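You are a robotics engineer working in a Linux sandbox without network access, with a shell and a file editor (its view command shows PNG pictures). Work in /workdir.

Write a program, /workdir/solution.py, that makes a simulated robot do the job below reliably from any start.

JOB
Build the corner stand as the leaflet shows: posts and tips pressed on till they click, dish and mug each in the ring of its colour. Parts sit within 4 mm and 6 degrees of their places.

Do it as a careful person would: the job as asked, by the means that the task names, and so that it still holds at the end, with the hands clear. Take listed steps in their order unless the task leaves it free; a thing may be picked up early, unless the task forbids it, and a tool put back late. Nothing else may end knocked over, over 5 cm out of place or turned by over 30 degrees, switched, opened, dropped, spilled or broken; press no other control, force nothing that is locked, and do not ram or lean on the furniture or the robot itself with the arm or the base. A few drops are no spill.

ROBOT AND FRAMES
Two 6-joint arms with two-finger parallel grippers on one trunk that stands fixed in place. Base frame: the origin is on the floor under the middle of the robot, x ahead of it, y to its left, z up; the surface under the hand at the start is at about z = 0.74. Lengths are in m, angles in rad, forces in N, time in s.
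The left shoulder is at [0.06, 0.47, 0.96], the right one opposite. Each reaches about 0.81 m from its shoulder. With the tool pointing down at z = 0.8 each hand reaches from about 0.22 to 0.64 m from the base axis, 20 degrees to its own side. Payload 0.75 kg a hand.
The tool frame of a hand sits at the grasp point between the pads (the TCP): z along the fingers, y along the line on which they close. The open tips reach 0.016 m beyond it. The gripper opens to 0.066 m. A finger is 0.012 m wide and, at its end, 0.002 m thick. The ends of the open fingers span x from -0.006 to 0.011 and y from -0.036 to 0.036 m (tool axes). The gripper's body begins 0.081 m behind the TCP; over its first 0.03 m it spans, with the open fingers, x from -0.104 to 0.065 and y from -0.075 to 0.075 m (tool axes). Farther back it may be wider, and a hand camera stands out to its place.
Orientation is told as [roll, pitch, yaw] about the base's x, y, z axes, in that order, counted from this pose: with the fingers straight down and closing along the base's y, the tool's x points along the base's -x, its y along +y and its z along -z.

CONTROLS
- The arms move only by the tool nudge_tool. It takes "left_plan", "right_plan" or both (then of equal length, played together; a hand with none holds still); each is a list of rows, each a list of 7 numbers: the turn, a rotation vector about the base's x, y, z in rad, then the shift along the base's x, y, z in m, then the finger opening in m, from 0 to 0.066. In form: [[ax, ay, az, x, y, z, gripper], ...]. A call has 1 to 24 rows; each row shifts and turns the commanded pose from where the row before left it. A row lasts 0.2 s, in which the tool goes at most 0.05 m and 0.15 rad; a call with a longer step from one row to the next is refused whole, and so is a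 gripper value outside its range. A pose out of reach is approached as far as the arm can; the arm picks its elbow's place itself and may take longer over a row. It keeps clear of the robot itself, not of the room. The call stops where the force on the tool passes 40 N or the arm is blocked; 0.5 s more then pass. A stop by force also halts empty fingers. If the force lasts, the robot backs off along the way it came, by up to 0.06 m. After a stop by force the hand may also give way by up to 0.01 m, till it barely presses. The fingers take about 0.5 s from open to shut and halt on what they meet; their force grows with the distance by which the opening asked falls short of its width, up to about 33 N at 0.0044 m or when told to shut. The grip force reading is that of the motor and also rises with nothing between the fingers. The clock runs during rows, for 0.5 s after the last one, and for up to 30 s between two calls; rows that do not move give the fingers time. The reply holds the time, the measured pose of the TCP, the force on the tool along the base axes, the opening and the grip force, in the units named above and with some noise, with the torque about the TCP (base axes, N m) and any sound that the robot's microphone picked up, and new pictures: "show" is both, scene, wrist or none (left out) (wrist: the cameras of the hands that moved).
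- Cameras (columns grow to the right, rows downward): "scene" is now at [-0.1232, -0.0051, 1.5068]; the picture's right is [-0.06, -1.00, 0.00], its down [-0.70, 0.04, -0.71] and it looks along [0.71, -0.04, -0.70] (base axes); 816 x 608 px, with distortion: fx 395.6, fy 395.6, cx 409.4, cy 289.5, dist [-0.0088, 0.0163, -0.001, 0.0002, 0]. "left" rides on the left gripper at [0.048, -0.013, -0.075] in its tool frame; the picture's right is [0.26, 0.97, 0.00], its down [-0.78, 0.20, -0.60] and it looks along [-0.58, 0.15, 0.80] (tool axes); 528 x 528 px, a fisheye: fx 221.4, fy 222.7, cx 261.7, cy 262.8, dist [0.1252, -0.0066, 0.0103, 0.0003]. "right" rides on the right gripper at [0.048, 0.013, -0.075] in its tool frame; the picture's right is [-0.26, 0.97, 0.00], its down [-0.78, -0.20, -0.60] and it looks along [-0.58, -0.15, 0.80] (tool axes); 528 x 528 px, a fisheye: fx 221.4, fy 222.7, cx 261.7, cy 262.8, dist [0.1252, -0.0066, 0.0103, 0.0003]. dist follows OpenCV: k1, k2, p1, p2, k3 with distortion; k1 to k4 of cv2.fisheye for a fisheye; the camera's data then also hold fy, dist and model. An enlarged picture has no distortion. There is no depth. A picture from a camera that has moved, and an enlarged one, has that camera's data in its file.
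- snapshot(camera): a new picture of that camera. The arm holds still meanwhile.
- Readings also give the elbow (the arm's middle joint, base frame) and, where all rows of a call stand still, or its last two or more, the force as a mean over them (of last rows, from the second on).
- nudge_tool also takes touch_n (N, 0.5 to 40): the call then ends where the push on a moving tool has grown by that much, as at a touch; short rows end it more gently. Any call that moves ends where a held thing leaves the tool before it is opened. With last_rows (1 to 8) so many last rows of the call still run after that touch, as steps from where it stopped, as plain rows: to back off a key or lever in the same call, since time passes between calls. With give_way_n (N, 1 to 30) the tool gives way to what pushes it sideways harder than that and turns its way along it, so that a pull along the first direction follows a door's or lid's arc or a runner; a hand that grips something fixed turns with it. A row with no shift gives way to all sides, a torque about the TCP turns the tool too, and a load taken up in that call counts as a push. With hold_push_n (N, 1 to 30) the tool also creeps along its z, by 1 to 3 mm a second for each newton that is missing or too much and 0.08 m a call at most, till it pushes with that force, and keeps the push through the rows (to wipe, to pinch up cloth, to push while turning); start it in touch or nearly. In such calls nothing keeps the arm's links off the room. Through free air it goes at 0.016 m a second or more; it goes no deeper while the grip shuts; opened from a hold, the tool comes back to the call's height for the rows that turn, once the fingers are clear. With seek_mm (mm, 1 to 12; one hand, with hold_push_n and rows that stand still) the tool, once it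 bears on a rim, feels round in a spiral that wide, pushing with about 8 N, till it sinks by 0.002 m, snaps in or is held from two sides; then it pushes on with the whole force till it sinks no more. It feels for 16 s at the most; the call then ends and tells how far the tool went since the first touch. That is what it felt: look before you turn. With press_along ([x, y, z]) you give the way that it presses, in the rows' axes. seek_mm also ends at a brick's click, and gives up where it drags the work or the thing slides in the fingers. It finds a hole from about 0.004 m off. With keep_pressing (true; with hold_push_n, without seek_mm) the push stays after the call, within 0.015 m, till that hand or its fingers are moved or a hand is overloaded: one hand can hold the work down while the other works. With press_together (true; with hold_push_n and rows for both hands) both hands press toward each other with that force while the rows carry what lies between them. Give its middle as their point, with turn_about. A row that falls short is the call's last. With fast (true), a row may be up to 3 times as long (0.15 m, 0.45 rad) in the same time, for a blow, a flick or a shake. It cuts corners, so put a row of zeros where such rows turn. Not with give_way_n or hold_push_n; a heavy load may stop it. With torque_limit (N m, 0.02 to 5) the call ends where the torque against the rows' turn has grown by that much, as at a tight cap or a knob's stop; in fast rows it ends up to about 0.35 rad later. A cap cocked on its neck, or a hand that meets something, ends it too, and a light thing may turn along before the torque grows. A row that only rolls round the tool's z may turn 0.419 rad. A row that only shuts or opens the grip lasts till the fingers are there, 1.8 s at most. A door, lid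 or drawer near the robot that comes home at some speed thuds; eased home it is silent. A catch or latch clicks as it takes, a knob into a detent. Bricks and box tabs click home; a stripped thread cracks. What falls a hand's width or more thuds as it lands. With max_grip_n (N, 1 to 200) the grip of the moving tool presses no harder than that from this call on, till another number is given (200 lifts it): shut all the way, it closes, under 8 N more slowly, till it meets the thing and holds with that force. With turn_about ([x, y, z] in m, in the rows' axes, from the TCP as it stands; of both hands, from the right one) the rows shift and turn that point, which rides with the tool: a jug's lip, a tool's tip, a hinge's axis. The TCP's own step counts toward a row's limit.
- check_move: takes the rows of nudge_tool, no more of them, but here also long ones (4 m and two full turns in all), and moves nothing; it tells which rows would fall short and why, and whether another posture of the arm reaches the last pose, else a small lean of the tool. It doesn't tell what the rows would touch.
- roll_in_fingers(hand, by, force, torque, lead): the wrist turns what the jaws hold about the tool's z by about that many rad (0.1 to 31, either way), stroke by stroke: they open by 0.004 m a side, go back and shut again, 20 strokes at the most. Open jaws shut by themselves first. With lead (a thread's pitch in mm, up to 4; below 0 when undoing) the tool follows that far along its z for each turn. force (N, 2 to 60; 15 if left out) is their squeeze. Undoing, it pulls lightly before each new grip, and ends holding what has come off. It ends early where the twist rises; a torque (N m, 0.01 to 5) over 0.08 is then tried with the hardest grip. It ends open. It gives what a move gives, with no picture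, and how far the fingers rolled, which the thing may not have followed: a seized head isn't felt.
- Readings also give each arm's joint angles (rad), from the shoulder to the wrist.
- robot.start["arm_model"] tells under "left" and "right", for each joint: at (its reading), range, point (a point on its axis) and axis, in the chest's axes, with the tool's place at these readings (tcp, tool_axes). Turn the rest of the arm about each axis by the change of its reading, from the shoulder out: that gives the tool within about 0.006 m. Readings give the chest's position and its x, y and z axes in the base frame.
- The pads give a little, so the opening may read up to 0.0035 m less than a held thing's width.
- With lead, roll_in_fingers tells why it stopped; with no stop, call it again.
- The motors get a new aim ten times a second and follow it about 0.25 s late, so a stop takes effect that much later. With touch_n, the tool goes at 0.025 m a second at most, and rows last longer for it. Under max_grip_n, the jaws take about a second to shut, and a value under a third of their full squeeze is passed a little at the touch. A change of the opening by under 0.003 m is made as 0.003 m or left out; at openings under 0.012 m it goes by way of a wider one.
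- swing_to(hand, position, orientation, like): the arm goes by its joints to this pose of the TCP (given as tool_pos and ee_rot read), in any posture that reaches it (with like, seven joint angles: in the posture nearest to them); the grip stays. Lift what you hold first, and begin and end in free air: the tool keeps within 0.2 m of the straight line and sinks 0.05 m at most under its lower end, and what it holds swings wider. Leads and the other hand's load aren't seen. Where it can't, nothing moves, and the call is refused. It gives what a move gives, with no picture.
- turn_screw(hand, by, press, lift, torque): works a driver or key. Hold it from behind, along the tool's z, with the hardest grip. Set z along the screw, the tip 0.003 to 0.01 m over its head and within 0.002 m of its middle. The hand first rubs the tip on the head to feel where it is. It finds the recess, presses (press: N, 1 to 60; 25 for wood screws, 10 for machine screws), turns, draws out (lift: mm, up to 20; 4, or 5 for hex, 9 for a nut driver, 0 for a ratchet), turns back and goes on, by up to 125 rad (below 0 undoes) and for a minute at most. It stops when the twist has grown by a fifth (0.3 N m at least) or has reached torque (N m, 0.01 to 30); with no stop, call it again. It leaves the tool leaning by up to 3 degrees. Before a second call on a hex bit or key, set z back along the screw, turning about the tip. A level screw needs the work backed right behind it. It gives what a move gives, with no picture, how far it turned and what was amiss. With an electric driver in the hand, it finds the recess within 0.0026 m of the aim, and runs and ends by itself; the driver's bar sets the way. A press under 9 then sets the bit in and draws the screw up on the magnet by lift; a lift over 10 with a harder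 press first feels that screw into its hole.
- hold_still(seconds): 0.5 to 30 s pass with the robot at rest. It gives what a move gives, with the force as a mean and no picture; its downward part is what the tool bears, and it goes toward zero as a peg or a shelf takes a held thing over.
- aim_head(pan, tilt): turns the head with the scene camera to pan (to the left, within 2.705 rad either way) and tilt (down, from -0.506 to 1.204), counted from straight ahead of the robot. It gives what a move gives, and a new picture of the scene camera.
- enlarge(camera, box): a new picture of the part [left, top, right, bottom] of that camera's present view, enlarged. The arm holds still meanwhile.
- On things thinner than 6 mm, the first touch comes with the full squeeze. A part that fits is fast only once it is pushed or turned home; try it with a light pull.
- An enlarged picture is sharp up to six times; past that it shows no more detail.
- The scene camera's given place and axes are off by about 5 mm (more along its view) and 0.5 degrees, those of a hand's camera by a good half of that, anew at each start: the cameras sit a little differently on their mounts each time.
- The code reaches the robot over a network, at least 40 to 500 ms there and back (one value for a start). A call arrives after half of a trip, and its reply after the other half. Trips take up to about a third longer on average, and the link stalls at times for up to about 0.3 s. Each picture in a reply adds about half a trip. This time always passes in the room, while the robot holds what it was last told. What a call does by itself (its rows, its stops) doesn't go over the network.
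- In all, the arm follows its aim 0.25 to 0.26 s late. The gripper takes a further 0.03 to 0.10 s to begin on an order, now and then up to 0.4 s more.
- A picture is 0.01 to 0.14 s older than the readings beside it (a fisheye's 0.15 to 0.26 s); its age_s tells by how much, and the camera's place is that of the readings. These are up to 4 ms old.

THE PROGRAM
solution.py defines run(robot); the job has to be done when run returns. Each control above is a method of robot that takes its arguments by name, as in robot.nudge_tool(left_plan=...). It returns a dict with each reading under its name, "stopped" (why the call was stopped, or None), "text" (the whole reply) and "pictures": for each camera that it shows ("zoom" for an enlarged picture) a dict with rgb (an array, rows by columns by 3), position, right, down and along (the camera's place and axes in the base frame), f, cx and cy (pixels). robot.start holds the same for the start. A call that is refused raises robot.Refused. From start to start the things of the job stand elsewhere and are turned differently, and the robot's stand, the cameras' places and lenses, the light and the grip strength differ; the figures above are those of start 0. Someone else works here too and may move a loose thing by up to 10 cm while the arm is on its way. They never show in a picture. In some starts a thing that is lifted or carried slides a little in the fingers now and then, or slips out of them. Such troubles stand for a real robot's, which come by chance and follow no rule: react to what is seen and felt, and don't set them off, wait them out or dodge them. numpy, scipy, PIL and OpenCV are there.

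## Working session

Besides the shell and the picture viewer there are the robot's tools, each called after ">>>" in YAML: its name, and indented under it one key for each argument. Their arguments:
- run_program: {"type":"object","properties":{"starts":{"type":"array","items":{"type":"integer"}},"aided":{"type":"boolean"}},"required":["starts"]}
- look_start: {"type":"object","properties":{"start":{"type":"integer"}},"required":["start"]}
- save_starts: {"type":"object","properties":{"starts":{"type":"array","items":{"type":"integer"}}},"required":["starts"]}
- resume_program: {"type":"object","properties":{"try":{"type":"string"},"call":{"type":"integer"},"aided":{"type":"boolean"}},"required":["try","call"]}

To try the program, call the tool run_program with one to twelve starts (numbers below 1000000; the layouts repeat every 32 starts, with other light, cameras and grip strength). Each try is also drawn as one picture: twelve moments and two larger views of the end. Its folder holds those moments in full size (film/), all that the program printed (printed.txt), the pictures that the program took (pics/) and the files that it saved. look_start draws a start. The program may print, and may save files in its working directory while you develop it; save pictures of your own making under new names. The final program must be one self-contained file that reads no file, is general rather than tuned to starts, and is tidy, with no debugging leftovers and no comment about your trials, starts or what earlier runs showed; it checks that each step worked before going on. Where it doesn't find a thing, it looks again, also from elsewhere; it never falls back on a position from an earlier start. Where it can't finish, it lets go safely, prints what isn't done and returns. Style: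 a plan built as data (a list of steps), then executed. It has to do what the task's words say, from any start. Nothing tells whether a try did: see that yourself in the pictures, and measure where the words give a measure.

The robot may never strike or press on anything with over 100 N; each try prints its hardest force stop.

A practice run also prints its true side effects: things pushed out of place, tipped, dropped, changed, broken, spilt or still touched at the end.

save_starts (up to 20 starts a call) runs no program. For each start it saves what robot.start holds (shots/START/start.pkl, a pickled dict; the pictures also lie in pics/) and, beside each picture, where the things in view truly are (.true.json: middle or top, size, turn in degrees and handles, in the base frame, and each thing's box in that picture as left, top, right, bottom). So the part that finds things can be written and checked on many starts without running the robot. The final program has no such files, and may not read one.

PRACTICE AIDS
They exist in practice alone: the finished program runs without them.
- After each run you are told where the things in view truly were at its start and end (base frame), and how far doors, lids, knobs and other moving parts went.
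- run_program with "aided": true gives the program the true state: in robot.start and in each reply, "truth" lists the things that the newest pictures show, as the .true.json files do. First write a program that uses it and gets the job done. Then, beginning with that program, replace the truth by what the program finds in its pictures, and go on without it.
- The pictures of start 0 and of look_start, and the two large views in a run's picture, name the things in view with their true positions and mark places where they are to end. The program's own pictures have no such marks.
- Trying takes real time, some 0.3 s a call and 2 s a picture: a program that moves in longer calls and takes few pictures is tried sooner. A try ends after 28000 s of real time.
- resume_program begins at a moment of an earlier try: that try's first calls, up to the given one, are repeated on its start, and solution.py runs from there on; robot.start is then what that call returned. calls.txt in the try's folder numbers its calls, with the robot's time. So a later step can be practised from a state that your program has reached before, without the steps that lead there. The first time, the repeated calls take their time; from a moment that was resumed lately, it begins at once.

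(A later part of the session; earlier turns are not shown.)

```bash
cd /workdir && wc -l src/*.py && ls
```

```text
   88 src/a_geom.py
  189 src/b_solids.py
  116 src/c_shapes.py
  312 src/d_vision.py
  239 src/e_arm.py
  321 src/f_scene.py
  229 src/g_routes.py
  412 src/h_job.py
 1906 total
dev
old
pics
runs
shots
solution.py
src
start0
```

```bash
cd /workdir && cat src/h_job.py
```

```text
# ----------------------------------------------------------------------------
# Handling the parts
# ----------------------------------------------------------------------------

GRIPPED_FORCES, TOP_FORCES = np.arange(3, 19, 2.5), np.arange(4, 37, 4.0)
SHOULDERS = {"post": POST_RISE, "tip": 0.021}  # the heights at which the fingertips can press on them from above
FUMBLES = 0.0015 * np.array([(0, 0, 0), (0, 0, 0), (1, 0, 0), (-0.5, 0.87, 0), (-0.5, -0.87, 0)])


class Seat(NamedTuple):
    support: Thing
    offset: np.ndarray  # the part's pose in the support's frame
    depth: float
    tight: float

    @property
    def pose(self):
        return self.support.pose @ self.offset

    def misfit(self, part):
        """How far a part's feet are beside and above their places, at most, and how far it leans."""
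        offsets = apply(part.pose, feet_of(part)) - apply(self.pose, feet_of(part))
        return norm(offsets[:, :2], axis=1).max(), offsets[:, Z].max(), np.arccos(min(part.pose[2, 2], 1))

    def has_entered(self, part):
        beside, above, _ = self.misfit(part)
        LOG("down", part, self.pose)
        return beside < 0.004 and above < (self.depth + self.tight) / 2 + 0.0015

    def holds(self, part):
        beside, above, lean = self.misfit(part)
        LOG("down", part, self.pose)
        return beside < 0.004 and above < self.depth / 2 and lean < 0.06


def feet_of(part):
    """The points by which a part meets its seat."""
    return np.zeros((1, 3)) if part.kind in ROUND else level(PEGS, 0.0)


def held_foot(arm):
    """The middle of the held part's feet, in the tool's frame."""
    return apply(inv(arm.pose) @ arm.held.pose, feet_of(arm.held).mean(0))


def resting(frame, height):
    """The nearest upright pose at a height."""
    return pose((*frame[:2, 3], height), swing(frame[:3, Z], UP) @ frame[:3, :3])


class Hands:
    """What the two arms do with a part; each move is aimed and checked with the cameras."""

    def __init__(self, scene):
        self.scene, self.arms = scene, scene.arms

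    def terrain(self, arm):
        return Terrain([thing for thing in self.scene.things if thing is not arm.held])

    def travel(self, arm, goal):
        arm.follow(self.terrain(arm).path(arm, goal, arm.gap if arm.held else arm.opening))

    def park(self, arm):
        """Takes an arm out of the way of the other one and of the head's camera."""
        place = np.array([0.3, 0.55 * arm.side, 1.04])
        if norm(arm.pose[:3, 3] - place) > 0.05:
            self.travel(arm, pose(place) @ leaning(arm.heading(place), 0.3))

    def take_turn(self, arm):
        self.park(self.arms[arm is self.arms[0]])

    def view_from(self, arm, spot):
        """Holds an arm's camera over a spot on the table, and looks."""
        self.take_turn(arm)
        goals = raised(pose((*spot, TABLE_TOP)) @ leaning(arm.heading(np.r_[spot, 0]), 0.15), np.arange(0.19, 0.36, 0.04))
        room = self.terrain(arm).room(arm, arm.joints_for(goals, JOINT_LOW[2]), arm.opening, 0.03)
        self.travel(arm, goals[np.argmax(room > 0.03)] if room.max() > 0.03 else goals[-1])
        return self.scene.look(arm)

    def pick(self, route):
        arm, part = route.arm, route.part
        grasp, axis = inv(part.pose) @ route.tool, part.pose[:3, Z]

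        def over(height):
            return raised(part.pose @ grasp, height)

        close = part.middle[Z] + 0.014
        self.take_turn(arm)
        arm.opening = opening_for(route.width)
        self.travel(arm, over(close + 0.05))
        for height in (close, close / 2):
            self.scene.look(arm, part)
            if part.pose[:3, Z] @ axis < 0.9:
                raise Trouble(f"the {part.kind} lies another way round")
            arm.move(over(height), stride=0.015)
        arm.settle(over(close / 2), np.zeros(3), across=0.0015, tries=2)
        arm.move(over(0), stride=0.01)
        arm.settle(over(0), np.zeros(3), across=0.001, tries=3)
        LOG("grasp", arm, part, grasp)
        arm.grip(0.0)
        if not -0.004 < arm.gap - route.width < 0.003 or arm.gap < 0.001:
            raise Trouble(f"the fingers did not close on the {part.kind}")
        part.pose = pose(-(inv(arm.pose) @ over(0))[Y, 3] * arm.pose[:3, Y]) @ part.pose
        part.holder, arm.held = arm.hand, part
        if part.kind == "post" and not part.lies and 0.003 < part.place[Z] - TABLE_TOP < 0.01:
            self.scene.things.append(Thing("tray pin", pose(part.place)))
        arm.move(raised(arm.pose, 0.025), stride=0.007)

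    def let_go(self, arm):
        """Takes off the pressure, opens the fingers and lifts them clear."""
        part = arm.held
        arm.press(arm.pose, np.zeros(3), [0])
        part.holder = arm.held = None
        arm.grip(opening_for(arm.gap))
        arm.move(raised(arm.pose, max(part.middle[Z], 0.02) + 0.015), stride=0.01)

    def put_down(self, arm, frame):
        part = arm.held
        self.travel(arm, arm.bringing(frame, 0.04))
        self.scene.look(arm, part)
        arm.move(arm.bringing(frame, 0.012))
        self.scene.look(arm, part)
        arm.settle(arm.bringing(frame, 0.008), apply(inv(arm.pose), part.centre), across=0.003, angle=0.015)
        arm.move(arm.bringing(frame, -0.002), stride=0.005, free=False)
        part.pose = pose((part.place - frame[:3, 3]) * (1, 1, 0)) @ frame
        self.let_go(arm)

    def enter(self, arm, seat):
        """Lowers the held part over its peg or into its ring, as far as it goes freely."""
        part = arm.held
        self.travel(arm, arm.bringing(seat.pose, seat.depth + 0.035))
        self.scene.look(arm, part, seat.support)
        for fumble in pose(FUMBLES):
            for height in (0.014, 0.007):
                arm.move(arm.bringing(seat.pose, seat.depth + height), stride=0.01)
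                self.scene.look(arm, part, seat.support)
            goal, foot = fumble @ arm.bringing(seat.pose, seat.tight), held_foot(arm)
            arm.settle(raised(goal, seat.depth - seat.tight + 0.004), foot, angle=0.025 if part.kind in ROUND else 0.009, tries=5)
            LOG("hover", arm, part, seat.pose)
            arm.move(pose(apply(goal, foot) - apply(arm.pose, foot)) @ arm.pose, stride=0.005, free=False)
            arm.press(arm.pose, foot, [1.5])
            if not arm.clicked and part.kind != "tip":  # too little of a tip shows once it is down
                self.scene.look(arm, part, seat.support)
            if arm.clicked or seat.has_entered(part):
                return
        raise Trouble(f"the {part.kind} does not go down onto its seat")

    def press_in_grip(self, arm, seat):
        """Sets the held part straight on its peg, and presses as hard as the grip holds."""
        goal, foot = arm.bringing(seat.pose, 0), held_foot(arm)
        arm.press(pose(apply(arm.pose, foot) - apply(goal, foot)) @ goal, foot, GRIPPED_FORCES)

    def press_home(self, arm, part, seat):
        """Presses on a part from above with the fingertips till it clicks; a post is steadied by its top peg."""
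        axes = arm.pose[:3, :3]
        corner = min(((x, 0, FINGER[0][2]) for x in FINGER[0][0]), key=lambda point: (axes @ point)[Z])

        def over(frame, height):
            return pose(apply(frame, (SHOULDERS[part.kind] + height) * UP) - axes @ corner, axes)

        for _ in range(4):
            arm.move(over(part.pose, 0.014))
            self.scene.look(arm, part, seat.support)
            if not seat.has_entered(part):
                break
            arm.opening = 0.02 if part.kind == "post" else 0.006
            arm.move(over(part.pose, 0.004), stride=0.005)
            arm.settle(over(part.pose, 0.003), corner, across=0.001)
            arm.grip(0.006)
            if part.kind != "post" or 0.007 < arm.gap < 0.012:
                arm.move(over(seat.pose, 0), stride=0.005, free=False)
                arm.press(over(seat.pose, 0), corner, TOP_FORCES)
                arm.press(arm.pose, corner, [0])
            arm.grip(0.03)
            arm.move(raised(arm.pose, 0.025), stride=0.01)
            if arm.clicked:
                return
        raise Trouble(f"the {part.kind} did not click")

    def fit_on(self, arm, seat):
        """Puts the held part on its seat; it then belongs to the seat's support.

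        A part that has been pressed is never lifted again: it would take a shelf up with it.
        """
        part, arm.clicked = arm.held, False
        try:
            self.enter(arm, seat)
            try:
                if seat.tight and not arm.clicked:
                    self.press_in_grip(arm, seat)
            finally:
                self.let_go(arm)
            part.pose = resting(part.pose, seat.pose[2, 3])
            if not seat.tight:
                self.scene.look(arm, part, seat.support)
                if not seat.holds(part):
                    raise Trouble(f"the {part.kind} does not sit in its place")
                part.pose, part.holder = resting(part.pose, seat.pose[2, 3]), seat.support
            elif not arm.clicked:
                self.press_home(arm, part, seat)
        finally:
            if seat.tight and arm.clicked:
                part.pose, part.holder, part.fast, arm.held = seat.pose, seat.support, True, None

    def get_clear(self):
        """Frees and parks both arms; a part that has slipped out of the fingers is forgotten."""
        for arm in self.arms:
            arm.rest()
            if arm.held and arm.gap < 0.001:
                self.scene.things.remove(arm.held)
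                arm.held = None
            if not arm.held and arm.opening < 0.01:
                arm.grip(min(arm.gap + 0.015, OPEN))
            self.park(arm)


# ----------------------------------------------------------------------------
# The job
# ----------------------------------------------------------------------------

class Step(NamedTuple):
    part: str       # what is put on
    support: str    # the part that carries it
    place: tuple    # in the support's frame
    depth: float    # how far it goes down over a peg or into a ring
    tight: float    # how much of that takes a firm push, which ends in a click

    def __str__(self):
        return f"{self.part} on the {self.support}"


def leaflet_plan():
    """The leaflet's steps in order."""
    return [*[Step("post", "base", (*peg, SLAB_TOP), depth=0.012, tight=0.001) for peg in PEGS],
            Step("soap shelf", "base", (0, 0, SLAB_TOP + POST_RISE), depth=0.009, tight=0),
            Step("dish", "soap shelf", (*RING, SHELF_FLOOR), depth=0.006, tight=0),
            *[Step("post", "soap shelf", (*peg, STUD_FOOT), depth=0.012, tight=0.001) for peg in PEGS],
            Step("mug shelf", "soap shelf", (0, 0, STUD_FOOT + POST_RISE), depth=0.009, tight=0),
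            *[Step("tip", "mug shelf", (*peg, STUD_FOOT), depth=0.009, tight=0.005) for peg in PEGS],
            Step("mug", "mug shelf", (*RING, SHELF_FLOOR), depth=0.006, tight=0)]


NEAR_VIEWPOINTS, FAR_VIEWPOINTS = np.array([(0.4, 0.27), (0.38, 0.06)]), np.array([(0.58, 0.08), (0.62, 0.32)])
MOVES_PER_STEP = 10
KEEP_OUT = [turned("room", [(0.09, 0), (0.09, 0.01), (0, 0.01)])]


class Builder:
    """Carries out a plan: again and again it takes up the first step that is not done."""

    def __init__(self, robot, plan):
        self.scene = Scene(robot, [Arm(robot, name) for name in ("left", "right")])
        self.hands, self.arms, self.plan = Hands(self.scene), self.scene.arms, plan
        self.troubles = (Trouble, robot.Refused, np.linalg.LinAlgError)
        self.prepared, self.ghosts, self.set_aside, self.misses = False, (), [], 0

    def look_around(self, viewpoints):
        """Looks from the hands' cameras, which also shows how the arms truly stand."""
        for arm, spot in itertools.product(self.arms, viewpoints):
            self.scene.search(self.hands.view_from(arm, spot * (1, arm.side)))

    def prepare(self):
        for arm in self.arms:
            self.hands.park(arm)
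        self.scene.aim_head()
        for arm in self.arms:
            self.scene.calibrate_camera(arm)
        self.scene.survey()
        self.scene.survey(zoom=2 if any(map(self.scene.missing, STOCK)) else 1)
        self.look_around(NEAR_VIEWPOINTS)
        self.prepared = True

    def take_stock(self, zoom=1):
        self.hands.get_clear()
        self.scene.survey(zoom)

    def is_done(self, step):
        return any(part.holder and part.holder.kind == step.support
                   and norm(apply(part.holder.pose, step.place) - part.place) < 0.01
                   for part in self.scene.of_kind(step.part))

    def to_do(self):
        return [step for step in self.plan if not self.is_done(step)]

    def next_step_for(self, kind):
        return next((step for step in self.to_do() if step.part == kind), None)

    def support_of(self, step):
        """The part that carries a step's seat, or a ghost of it in its place if it is not there yet."""
        if earlier := self.next_step_for(step.support):
            return Thing(step.support, self.support_of(earlier).pose @ pose(earlier.place))
        if self.scene.missing(step.support):
            raise Trouble(f"the {step.support} is not to be seen")
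        return self.scene.of_kind(step.support)[0]

    def planner(self, part, ghosts=(), leniency=0.0):
        step = self.next_step_for(part.kind)
        return Planner(self.scene, part, self.support_of(step).pose @ pose(step.place), ghosts, leniency)

    def early_route(self):
        """A route away for a part that the growing stand would hem in."""
        for part in self.scene.loose(*ROUND):
            support = self.support_of(self.next_step_for(part.kind))
            if (support not in self.scene.things and self.set_aside.count(part) < 2
                    and norm((part.centre - support.centre)[:2]) < 2 * support.size):
                planner = self.planner(part, [support], leniency=0.5)
                if planner.hemmed_in() and np.isfinite((route := planner.relayed()).cost):
                    return route
        return None

    def own_route(self, step):
        """The best route of a part to a step's seat; parts that stand round the dish go first."""
        seat = apply(self.support_of(step).pose, step.place)
        parts = self.scene.loose(step.part)
        parts = [part for part in parts if norm(part.place - seat) < 0.02] or parts
        for leniency in (0.0, 0.8):
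            planners = [self.planner(part, leniency=leniency) for part in parts]
            routes = [planner.straight() for planner in planners]
            if cheapest(routes).cost > RELAY_COST + 3:
                routes += [planner.relayed() for planner in planners]
            best = min(routes, key=lambda route: route.cost + sum(25 * norm(route.part.place - dish.place)
                                                                  for dish in self.scene.loose("dish")))
            if np.isfinite(best.cost):
                return best
        return None

    def clearing_route(self, step):
        """A route away for the nearest part that may be in the way of a step's own."""
        pairs = [(norm(other.centre - part.centre), part, other) for part in self.scene.loose(step.part)
                 for other in self.scene.loose(*ROUND) if other is not part]
        for distance, part, other in sorted(pairs, key=lambda pair: pair[0]):
            if distance < 0.06 + part.size + other.size:
                route = self.planner(other, [Thing("keep out", pose(part.centre), KEEP_OUT)], leniency=0.5).relayed()
                if np.isfinite(route.cost):
                    return route
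        return None

    def fetch(self, step):
        """Picks up the part that is to move next."""
        for look_again in (lambda: self.take_stock(zoom=2), lambda: self.look_around(NEAR_VIEWPOINTS),
                           lambda: self.look_around(FAR_VIEWPOINTS)):
            if not self.scene.loose(step.part) or self.scene.missing("base"):
                look_again()
        if not self.scene.loose(step.part):
            raise Trouble(f"no loose {step.part} is to be seen")
        route = self.early_route() or self.own_route(step) or self.clearing_route(step)
        if not route:
            for part in self.scene.loose(step.part):
                self.scene.doubt(part)
            raise Trouble(f"no arm can take a {step.part} to its seat")
        LOG("route", step, route)
        self.hands.pick(route)
        self.ghosts, self.misses = route.ghosts, 0
        self.set_aside += [route.part] * bool(route.ghosts)

    def deliver(self, arm, step):
        """Takes the held part to its seat, or to a stop: on its way there, out of the way, or to be gripped anew."""
        to_seat = step is not None and arm.held.kind == step.part and not self.ghosts and self.misses < 3
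        self.misses += 1
        frame, seated = self.planner(arm.held, self.ghosts).place(arm, to_seat)
        LOG("deliver", arm, frame, seated)
        if seated:
            support = self.support_of(step)
            self.hands.fit_on(arm, Seat(support, inv(support.pose) @ frame, step.depth, step.tight))
        else:
            self.hands.put_down(arm, frame)

    def holding_arm(self):
        return next((arm for arm in self.arms if arm.held), None)

    def carry_out(self, step):
        """Makes one move toward a step; after the last step it looks at the whole once more."""
        if not self.prepared:
            self.prepare()
        if not self.holding_arm():
            self.fetch(step)
        self.deliver(self.holding_arm(), step)
        if not self.to_do():
            self.take_stock()

    def attempt(self, action, *arguments):
        """Does an action, and tells whether it went without trouble."""
        try:
            action(*arguments)
        except self.troubles as trouble:
            print(f"Trouble: {trouble}")
            return False
        return True

    def build(self):
        moves = collections.Counter()
        while (to_do := self.to_do()) and moves[to_do[0]] < MOVES_PER_STEP:
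            LOG("state", self)
            moves[to_do[0]] += 1
            if self.attempt(self.carry_out, to_do[0]):
                for arm in self.arms:
                    arm.bad_postures.clear()
            else:
                for arm in self.arms:
                    arm.bad_postures.append(arm.joints)
                self.attempt(self.take_stock)
        for _ in range(3):
            if self.holding_arm():
                self.attempt(self.deliver, self.holding_arm(), None)
            self.attempt(self.hands.get_clear)
        print("Not done: " + ", ".join(map(str, to_do)) if to_do else "The stand is built.")


def run(robot):
    Builder(robot, leaflet_plan()).build()
```

```bash
cd /workdir && cat src/a_geom.py src/b_solids.py src/c_shapes.py
```

```text
import collections
import functools
import itertools
from typing import NamedTuple

import cv2
import numpy as np
from scipy.linalg import block_diag
from scipy.ndimage import gaussian_filter1d
from scipy.spatial import ConvexHull
from scipy.spatial.transform import Rotation


class Trouble(Exception):
    """A step did not go as planned."""


# ----------------------------------------------------------------------------
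# Poses (4 x 4 matrices in the base frame)
# ----------------------------------------------------------------------------

X, Y, Z = range(3)
UP = np.array([0.0, 0.0, 1.0])
CUBE = np.array(list(itertools.product((-1, 1), repeat=3)))
DISC = np.mgrid[-1:1:51j, -1:1:51j].reshape(2, -1).T
inv, norm = np.linalg.inv, np.linalg.norm


def turn(vector):
    return cv2.Rodrigues(np.array(vector, float))[0]


def pose(position=(0, 0, 0), axes=np.eye(3)):
    frames = np.zeros(np.shape(position)[:-1] + (4, 4)) + np.eye(4)
    frames[..., :3, :3], frames[..., :3, 3] = axes, position
    return frames


def about(axis, angles):
    """Turns about the X, Y or Z axis."""
    frames = np.zeros(np.shape(angles) + (4, 4)) + np.eye(4)
    a, b = (axis + 1) % 3, (axis + 2) % 3
    frames[..., a, a] = frames[..., b, b] = np.cos(angles)
    frames[..., b, a], frames[..., a, b] = np.sin(angles), -np.sin(angles)
    return frames


def all_round(count):
    return about(Z, np.arange(count) * 2 * np.pi / count)


def raised(frames, height):
    return pose(np.multiply.outer(height, UP)) @ frames


def apply(frames, points):
    points = np.asarray(points, float)
    if frames.ndim == 2:
        return points @ frames[:3, :3].T + frames[:3, 3]
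    return points @ np.swapaxes(frames[:, :3, :3], 1, 2) + frames[:, None, :3, 3]


def twisted(frame, twist):
    """The frame shifted by twist[:3] and turned by twist[3:] about its origin."""
    return pose(frame[:3, 3] + twist[:3], turn(twist[3:]) @ frame[:3, :3])


def twist_between(start, goal):
    return np.r_[goal[:3, 3] - start[:3, 3], Rotation.from_matrix(goal[:3, :3] @ start[:3, :3].T).as_rotvec()]


def unit(vectors):
    vectors = np.asarray(vectors, float)
    return vectors / np.maximum(norm(vectors, axis=-1, keepdims=True), 1e-12)


def swing(a, b):
    """The shortest turn that takes direction a to direction b."""
    axis = np.cross(a, b)
    return turn(unit(axis) * np.arctan2(norm(axis), np.dot(a, b)))


def spread(shift, tilt, height=None, yaw=None):
    """The covariance of a twist."""
    return np.diag(np.array([shift, shift, shift if height is None else height,
                             tilt, tilt, tilt if yaw is None else yaw]) ** 2)




# ----------------------------------------------------------------------------
# Solids: they cast rays, give their edges and tell how near a point is
# ----------------------------------------------------------------------------

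# How each material looks: brightness (steel has none of its own), orange against blue, green.
LOOKS = {
    "table": (0.62, 0.18, 0.03), "tray": (0.52, 0.0, 0.0), "marble": (0.63, 0.02, 0.0),
    "white": (0.65, 0.01, 0.0), "bamboo": (0.57, 0.32, 0.02), "end grain": (0.6, 0.25, 0.02),
    "steel": (np.nan, 0.02, 0.0), "mirrored bamboo": (0.51, 0.26, 0.02), "hole": (0.45, 0.0, 0.0),
    "blue": (0.58, -0.33, -0.02), "green": (0.55, 0.02, 0.26),
    "robot": (0.42, 0.0, 0.0), "finger": (0.45, 0.04, 0.0), "paper": (0.63, 0.04, 0.01), "room": (0.60, 0.04, 0.0),
    "table or tray": (0.57, 0.09, 0.015), "blue inside": (0.52, -0.34, -0.02), "green inside": (0.46, 0.02, 0.24)}
MATERIAL = {name: number for number, name in enumerate(LOOKS)}
LOOK = np.array(list(LOOKS.values()))
WOODEN = np.isin(list(LOOKS), ("table", "bamboo", "end grain"))
# Materials whose look varies, and the only ones against which their edges can be relied on.
FICKLE = {"robot": (), "room": ("blue", "green"), "steel": ("bamboo", "end grain", "mirrored bamboo")}


class Lathe:
    """A body of revolution about an upright axis; the profile lists (radius, height, material)."""

    def __init__(self, profile, centre=(0.0, 0.0)):
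        self.centre = np.array([*centre, 0.0])
        self.r, self.z = np.array([p[:2] for p in profile], float).T
        self.materials = [MATERIAL[p[2]] for p in profile[1:]]

    def bands(self):
        return zip(self.r[:-1], self.z[:-1], self.r[1:], self.z[1:], self.materials)

    def corners(self):
        reach = self.r.max()
        return self.centre + list(itertools.product((-reach, reach), (-reach, reach),
                                                    (self.z.min(), self.z.max())))

    def cast(self, eye, rays):
        ex, ey, ez = eye - self.centre
        dx, dy, dz = rays.T
        depth, seen = np.full(len(rays), np.inf), np.zeros(len(rays), int)
        for r0, z0, r1, z1, material in self.bands():
            with np.errstate(all="ignore"):
                if z0 == z1:
                    t = (z0 - ez) / dz
                    r = np.hypot(ex + t * dx, ey + t * dy)
                    hits = [(t, (r - r0) * (r - r1) <= 0)]
                else:
                    slope = (r1 - r0) / (z1 - z0)
                    r = r0 + slope * (ez - z0)
                    a = dx * dx + dy * dy - (slope * dz) ** 2
                    b = ex * dx + ey * dy - r * slope * dz
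                    root = np.sqrt(b * b - a * (ex * ex + ey * ey - r * r))
                    hits = [(t, (ez + t * dz - z0) * (ez + t * dz - z1) <= 0)
                            for t in ((-b - root) / a, (-b + root) / a)]
                for t, within in hits:
                    nearer = within & (t > 0) & (t < depth)
                    depth[nearer], seen[nearer] = t[nearer], material
        return depth, seen

    def edges(self, eye, spacing):
        """Points and directions along the rings and along the outline as seen from eye."""
        for r, z in set(zip(self.r, self.z)):
            if r > 0:
                angle = np.linspace(0, 2 * np.pi, max(12, int(2 * np.pi * r / spacing)), False)
                out = np.stack([np.cos(angle), np.sin(angle), 0 * angle], -1)
                yield self.centre + r * out + z * UP, np.cross(UP, out)
        ex, ey, ez = eye - self.centre
        for r0, z0, r1, z1, _ in self.bands():
            if z0 == z1:
                continue
            slope = (r1 - r0) / (z1 - z0)
            cosine = (r0 + slope * (ez - z0)) / max(np.hypot(ex, ey), 1e-9)
            count = round(np.hypot(r1 - r0, z1 - z0) / spacing)
            if abs(cosine) < 1 and count:
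                share = ((np.arange(count) + 0.5) / count)[:, None]
                for side in (-1, 1):
                    angle = np.arctan2(ey, ex) + side * np.arccos(cosine)
                    out = np.array([np.cos(angle), np.sin(angle), 0.0])
                    a, b = r0 * out + z0 * UP, r1 * out + z1 * UP
                    yield self.centre + a + share * (b - a), np.tile(unit(b - a), (count, 1))


class Block:
    """The convex hull of some points; a hollow is a second block cut out of it from above."""

    def __init__(self, points, material, outlines=(), hollow=None):
        self.points = np.array(points, float)
        self.planes = np.unique(ConvexHull(self.points).equations.round(7), axis=0)
        self.material, self.outlines, self.hollow = MATERIAL[material], outlines, hollow

    def corners(self):
        return self.points

    def crossing(self, eye, rays):
        """Where the rays enter and leave the hull."""
        height = self.planes[:, :3] @ eye + self.planes[:, 3]
        rate = rays @ self.planes[:, :3].T
        t = -height / np.where(rate == 0, 1e-12, rate)
        return np.where(rate < 0, t, -np.inf).max(1), np.where(rate >= 0, t, np.inf).min(1)

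    def cast(self, eye, rays):
        enter, leave = self.crossing(eye, rays)
        if self.hollow:
            start, end = self.hollow.crossing(eye, rays)
            enter = np.where((start <= enter) & (enter < end), end, enter)
        return np.where((0 < enter) & (enter < leave), enter, np.inf), np.full(len(rays), self.material)

    def edges(self, eye, spacing):
        for line in self.outlines:
            for a, b in zip(line[:-1], line[1:]):
                count = max(1, round(norm(b - a) / spacing))
                share = ((np.arange(count) + 0.5) / count)[:, None]
                yield a + share * (b - a), np.tile(unit(b - a), (count, 1))


def box(x, y, z, material):
    return Block(list(itertools.product(x, y, z)), material)


def level(outline, z):
    return np.c_[outline, np.full(len(outline), z)]


class Thing:
    """A rigid body with a pose; it moves with its holder: a hand, or the part that it sits or is clicked fast on."""

    def __init__(self, kind, frame, solids=None):
        self.kind, self.pose, self.holder, self.fast = kind, frame, None, False
        self.reshape(solids or SHAPES[kind])

    def reshape(self, solids):
        self.solids = solids
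        corners = np.vstack([solid.corners() for solid in solids])
        self.middle = (corners.min(0) + corners.max(0)) / 2
        self.size = norm(corners - self.middle, axis=1).max()

    @property
    def place(self):
        return self.pose[:3, 3]

    @property
    def centre(self):
        return apply(self.pose, self.middle)

    @property
    def in_hand(self):
        return self.holder is not None and self.holder.kind == "hand"

    @property
    def lies(self):
        return abs(self.pose[2, 2]) < 0.5

    @property
    def corners(self):
        return apply(self.pose, np.vstack([solid.corners() for solid in self.solids]))

    @property
    def root(self):
        return self.holder.root if self.holder else self

    def moves_with(self, body):
        return body is self or (self.holder is not None and self.holder.moves_with(body))


def cast(things, eye, rays):
    """For each ray: how far it goes, the material it meets and the index of that thing."""
    depth = np.full(len(rays), np.inf)
    material, owner = np.full(len(rays), MATERIAL["room"]), np.full(len(rays), -1)
    for index, thing in enumerate(things):
        offset = thing.centre - eye
        near = np.flatnonzero(offset @ offset - np.maximum(rays @ offset, 0) ** 2 < thing.size ** 2)
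        if not len(near):
            continue
        local_eye, local_rays = apply(inv(thing.pose), eye), rays[near] @ thing.pose[:3, :3]
        for solid in thing.solids:
            t, seen = solid.cast(local_eye, local_rays)
            nearer = t < depth[near]
            which = near[nearer]
            depth[which], material[which], owner[which] = t[nearer], seen[nearer], index
    return depth, material, owner


def heights(things, spots):
    """For each spot on the table: how high the things over it reach, and the index of the topmost one."""
    eye = np.array([0.5, 0.0, 1000.0])
    rays = unit(level(spots, TABLE_TOP) - eye)
    depth, _, owner = cast(things, eye, rays)
    return np.maximum(eye[2] + rays[:, 2] * depth, TABLE_TOP), owner


# ----------------------------------------------------------------------------
# The things of the job. A thing's origin lies in its underside: on the axis of
# a round one, and at the square corner of the base and the shelves.
# ----------------------------------------------------------------------------

TABLE_TOP = 0.74
SLAB_TOP, POST_RISE, SHELF_FLOOR, STUD_FOOT, WALL = 0.020, 0.085, 0.014, 0.017, 0.003
PEGS = [(0.014, 0.014), (0.014, 0.1235), (0.1235, 0.014)]
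RING = (0.064, 0.064)


def quadrant(inset):
    """The outline of the base and the shelves, moved inward by inset."""
    points = np.vstack([(0, 0), 0.1403 * about(Z, np.linspace(0, np.pi / 2, 13))[:, :2, X]])
    after = unit(np.roll(points, -1, 0) - points)[:, ::-1] * [-1, 1]
    before = np.roll(after, 1, 0)
    return points + inset * (after + before) / (1 + (after * before).sum(1, keepdims=True))


def oblong(inset):
    """The outline of a tray, moved inward by inset."""
    corners = np.array([(1, 1), (-1, 1), (-1, -1), (1, -1)]) * (0.159, 0.083)
    angles = np.add.outer(np.arange(4), (0, 0.5, 1)).ravel() * np.pi / 2
    return np.repeat(corners, 3, 0) + (0.012 - inset) * about(Z, angles)[:, :2, X]


def slab(material, outline, sections, hollow=None):
    """A block through an outline at several (inset, height)."""
    loops = [level(outline(inset), z)[np.r_[0:len(outline(0)), 0]] for inset, z in sections]
    return Block(np.vstack(loops), material, loops, hollow)


def turned(material, profile, centre=(0.0, 0.0)):
    return Lathe([(r, z, material) for r, z in profile], centre)


def cup(colour, outer, inner, height):
    return Lathe([(0, 0.002, None), (outer, 0.002, colour), (outer, height, colour), (inner, height, colour),
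                  (inner, 0.005, f"{colour} inside"), (0, 0.005, f"{colour} inside")])


def shelf(colour, outer, inner, stud_radius, stud_top):
    hollow = slab("white", quadrant, [(WALL, SHELF_FLOOR), (WALL, 0.07)])
    ring = [(outer, SHELF_FLOOR), (outer, 0.0193), (inner, 0.0193), (inner, SHELF_FLOOR)]
    stud = [(0, 0), (0.01, 0), (0.01, STUD_FOOT), (stud_radius, STUD_FOOT), (stud_radius, stud_top), (0, stud_top)]
    return [slab("white", quadrant, [(0, 0.0105), (0, 0.0257)], hollow), turned(colour, ring, RING),
            *[turned("white", stud, peg) for peg in PEGS]]


SHEET = np.array([(0.142, 0.21, 0.265), (0, 0.21, 0.003), (0, -0.21, 0.003), (0.142, -0.21, 0.265)])
SHAPES = {
    "table": [box((-0.2, 0.6), (-0.65, 0.65), (-0.03, 0), "table")],  # from midway between the trays
    "tray": [slab("tray", oblong, [(0.006, 0), (0, 0.005), (0, 0.007), (0.0045, 0.011)],
                  hollow=slab("tray", oblong, [(0.007, 0.005), (0.007, 0.06)]))],
    "tray pin": [turned("tray", [(0.005, 0), (0.005, 0.009), (0, 0.009)])],
    "leaflet": [Block(np.vstack([SHEET, SHEET + (0.0002, 0, 0)]), "paper", [SHEET])],
    "base": [slab("marble", quadrant, [(0, 0.003), (0, 0.0194)]),
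             *[turned("steel", [(0.005, 0.0194), (0.005, 0.032), (0, 0.032)], peg) for peg in PEGS]],
    "soap shelf": shelf("blue", 0.0334, 0.0302, 0.005, 0.029),
    "mug shelf": shelf("green", 0.0294, 0.0262, 0.004, 0.026),
    "post": [Lathe([(0, 0, None), (0.009, 0, "steel"), (0.009, 0.0123, "steel"), (0.009, POST_RISE, "bamboo"),
                    (0.004, POST_RISE, "end grain"), (0.004, 0.0925, "mirrored bamboo"),
                    (0.0025, 0.094, "steel"), (0, 0.094, "steel")])],
    "tip": [Lathe([(0, 0, None), (0.0045, 0, "hole"), (0.009, 0, "end grain"), (0.009, 0.007, "bamboo"),
                   (0.0099, 0.014, "bamboo"), (0.0079, 0.0194, "bamboo"), (0, 0.022, "end grain")])],
    "dish": [cup("blue", 0.028, 0.025, 0.0232)],
    "mug": [cup("green", 0.0237, 0.0208, 0.0747)]}
STOCK = {"tray": 2, "leaflet": 1, "soap shelf": 1, "mug shelf": 1, "base": 1, "post": 6, "mug": 1, "dish": 1, "tip": 3}
ROUND = ("post", "tip", "dish", "mug")
FLAT = ("base", "soap shelf", "mug shelf")
PARTS = FLAT + ROUND
LYING_RADIUS = {"post": 0.009, "tip": 0.0095, "mug": 0.024}


def upright(kind, count):
    """Poses of a thing that stands with its middle over the origin, turned all round."""
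    return all_round(count) @ pose(-Thing(kind, pose()).middle * (1, 1, 0))


def lying(kind, count):
    """Poses of a round thing that lies with its middle over the origin, turned all round."""
    return raised(all_round(count) @ about(Y, np.pi / 2) @ pose(-Thing(kind, pose()).middle), LYING_RADIUS[kind])


# ----------------------------------------------------------------------------
# The robot's own shape
# ----------------------------------------------------------------------------

# Sections through a finger in the tool's frame: its extent in x, its extent outward from the gap, and z.
FINGER = [((-0.0015, 0.0082), (0.0005, 0.0023), 0.0155), ((-0.0138, 0.0156), (0.0037, 0.017), -0.02),
          ((-0.029, 0.029), (0.006, 0.028), -0.05), ((-0.029, 0.029), (0.007, 0.029), -0.08)]


def finger_sections(side, gap):
    return [np.array([(x, side * (gap / 2 + y), z) for x in xs for y in ys]) for xs, ys, z in FINGER]


def fingertips(gap, material):
    return [Block(np.vstack([end, root]), material, [np.array([root[3], end[3], end[2], end[0], root[0]])])
            for end, root, *_ in (finger_sections(side, gap) for side in (-1, 1))]


def hand_solids(side, gap):
    camera = -0.013 * side
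    return [*fingertips(gap, "robot"),
            *[Block(np.vstack(finger_sections(finger, gap)[1:]), "robot") for finger in (-1, 1)],
            box((-0.02, 0.02), (-0.076, 0.076), (-0.108, -0.079), "robot"),
            box((-0.035, 0.035), (-0.038, 0.038), (-0.23, -0.09), "robot"),
            box((-0.115, -0.035), (-0.024, 0.024), (-0.147, -0.098), "robot"),
            box((0.044, 0.064), (camera - 0.01, camera + 0.01), (-0.092, -0.072), "robot")]


def limb_solids(joints):
    return [Block(np.vstack([a + 0.028 * CUBE, b + 0.028 * CUBE]), "robot") for a, b in zip(joints, joints[1:])]
```

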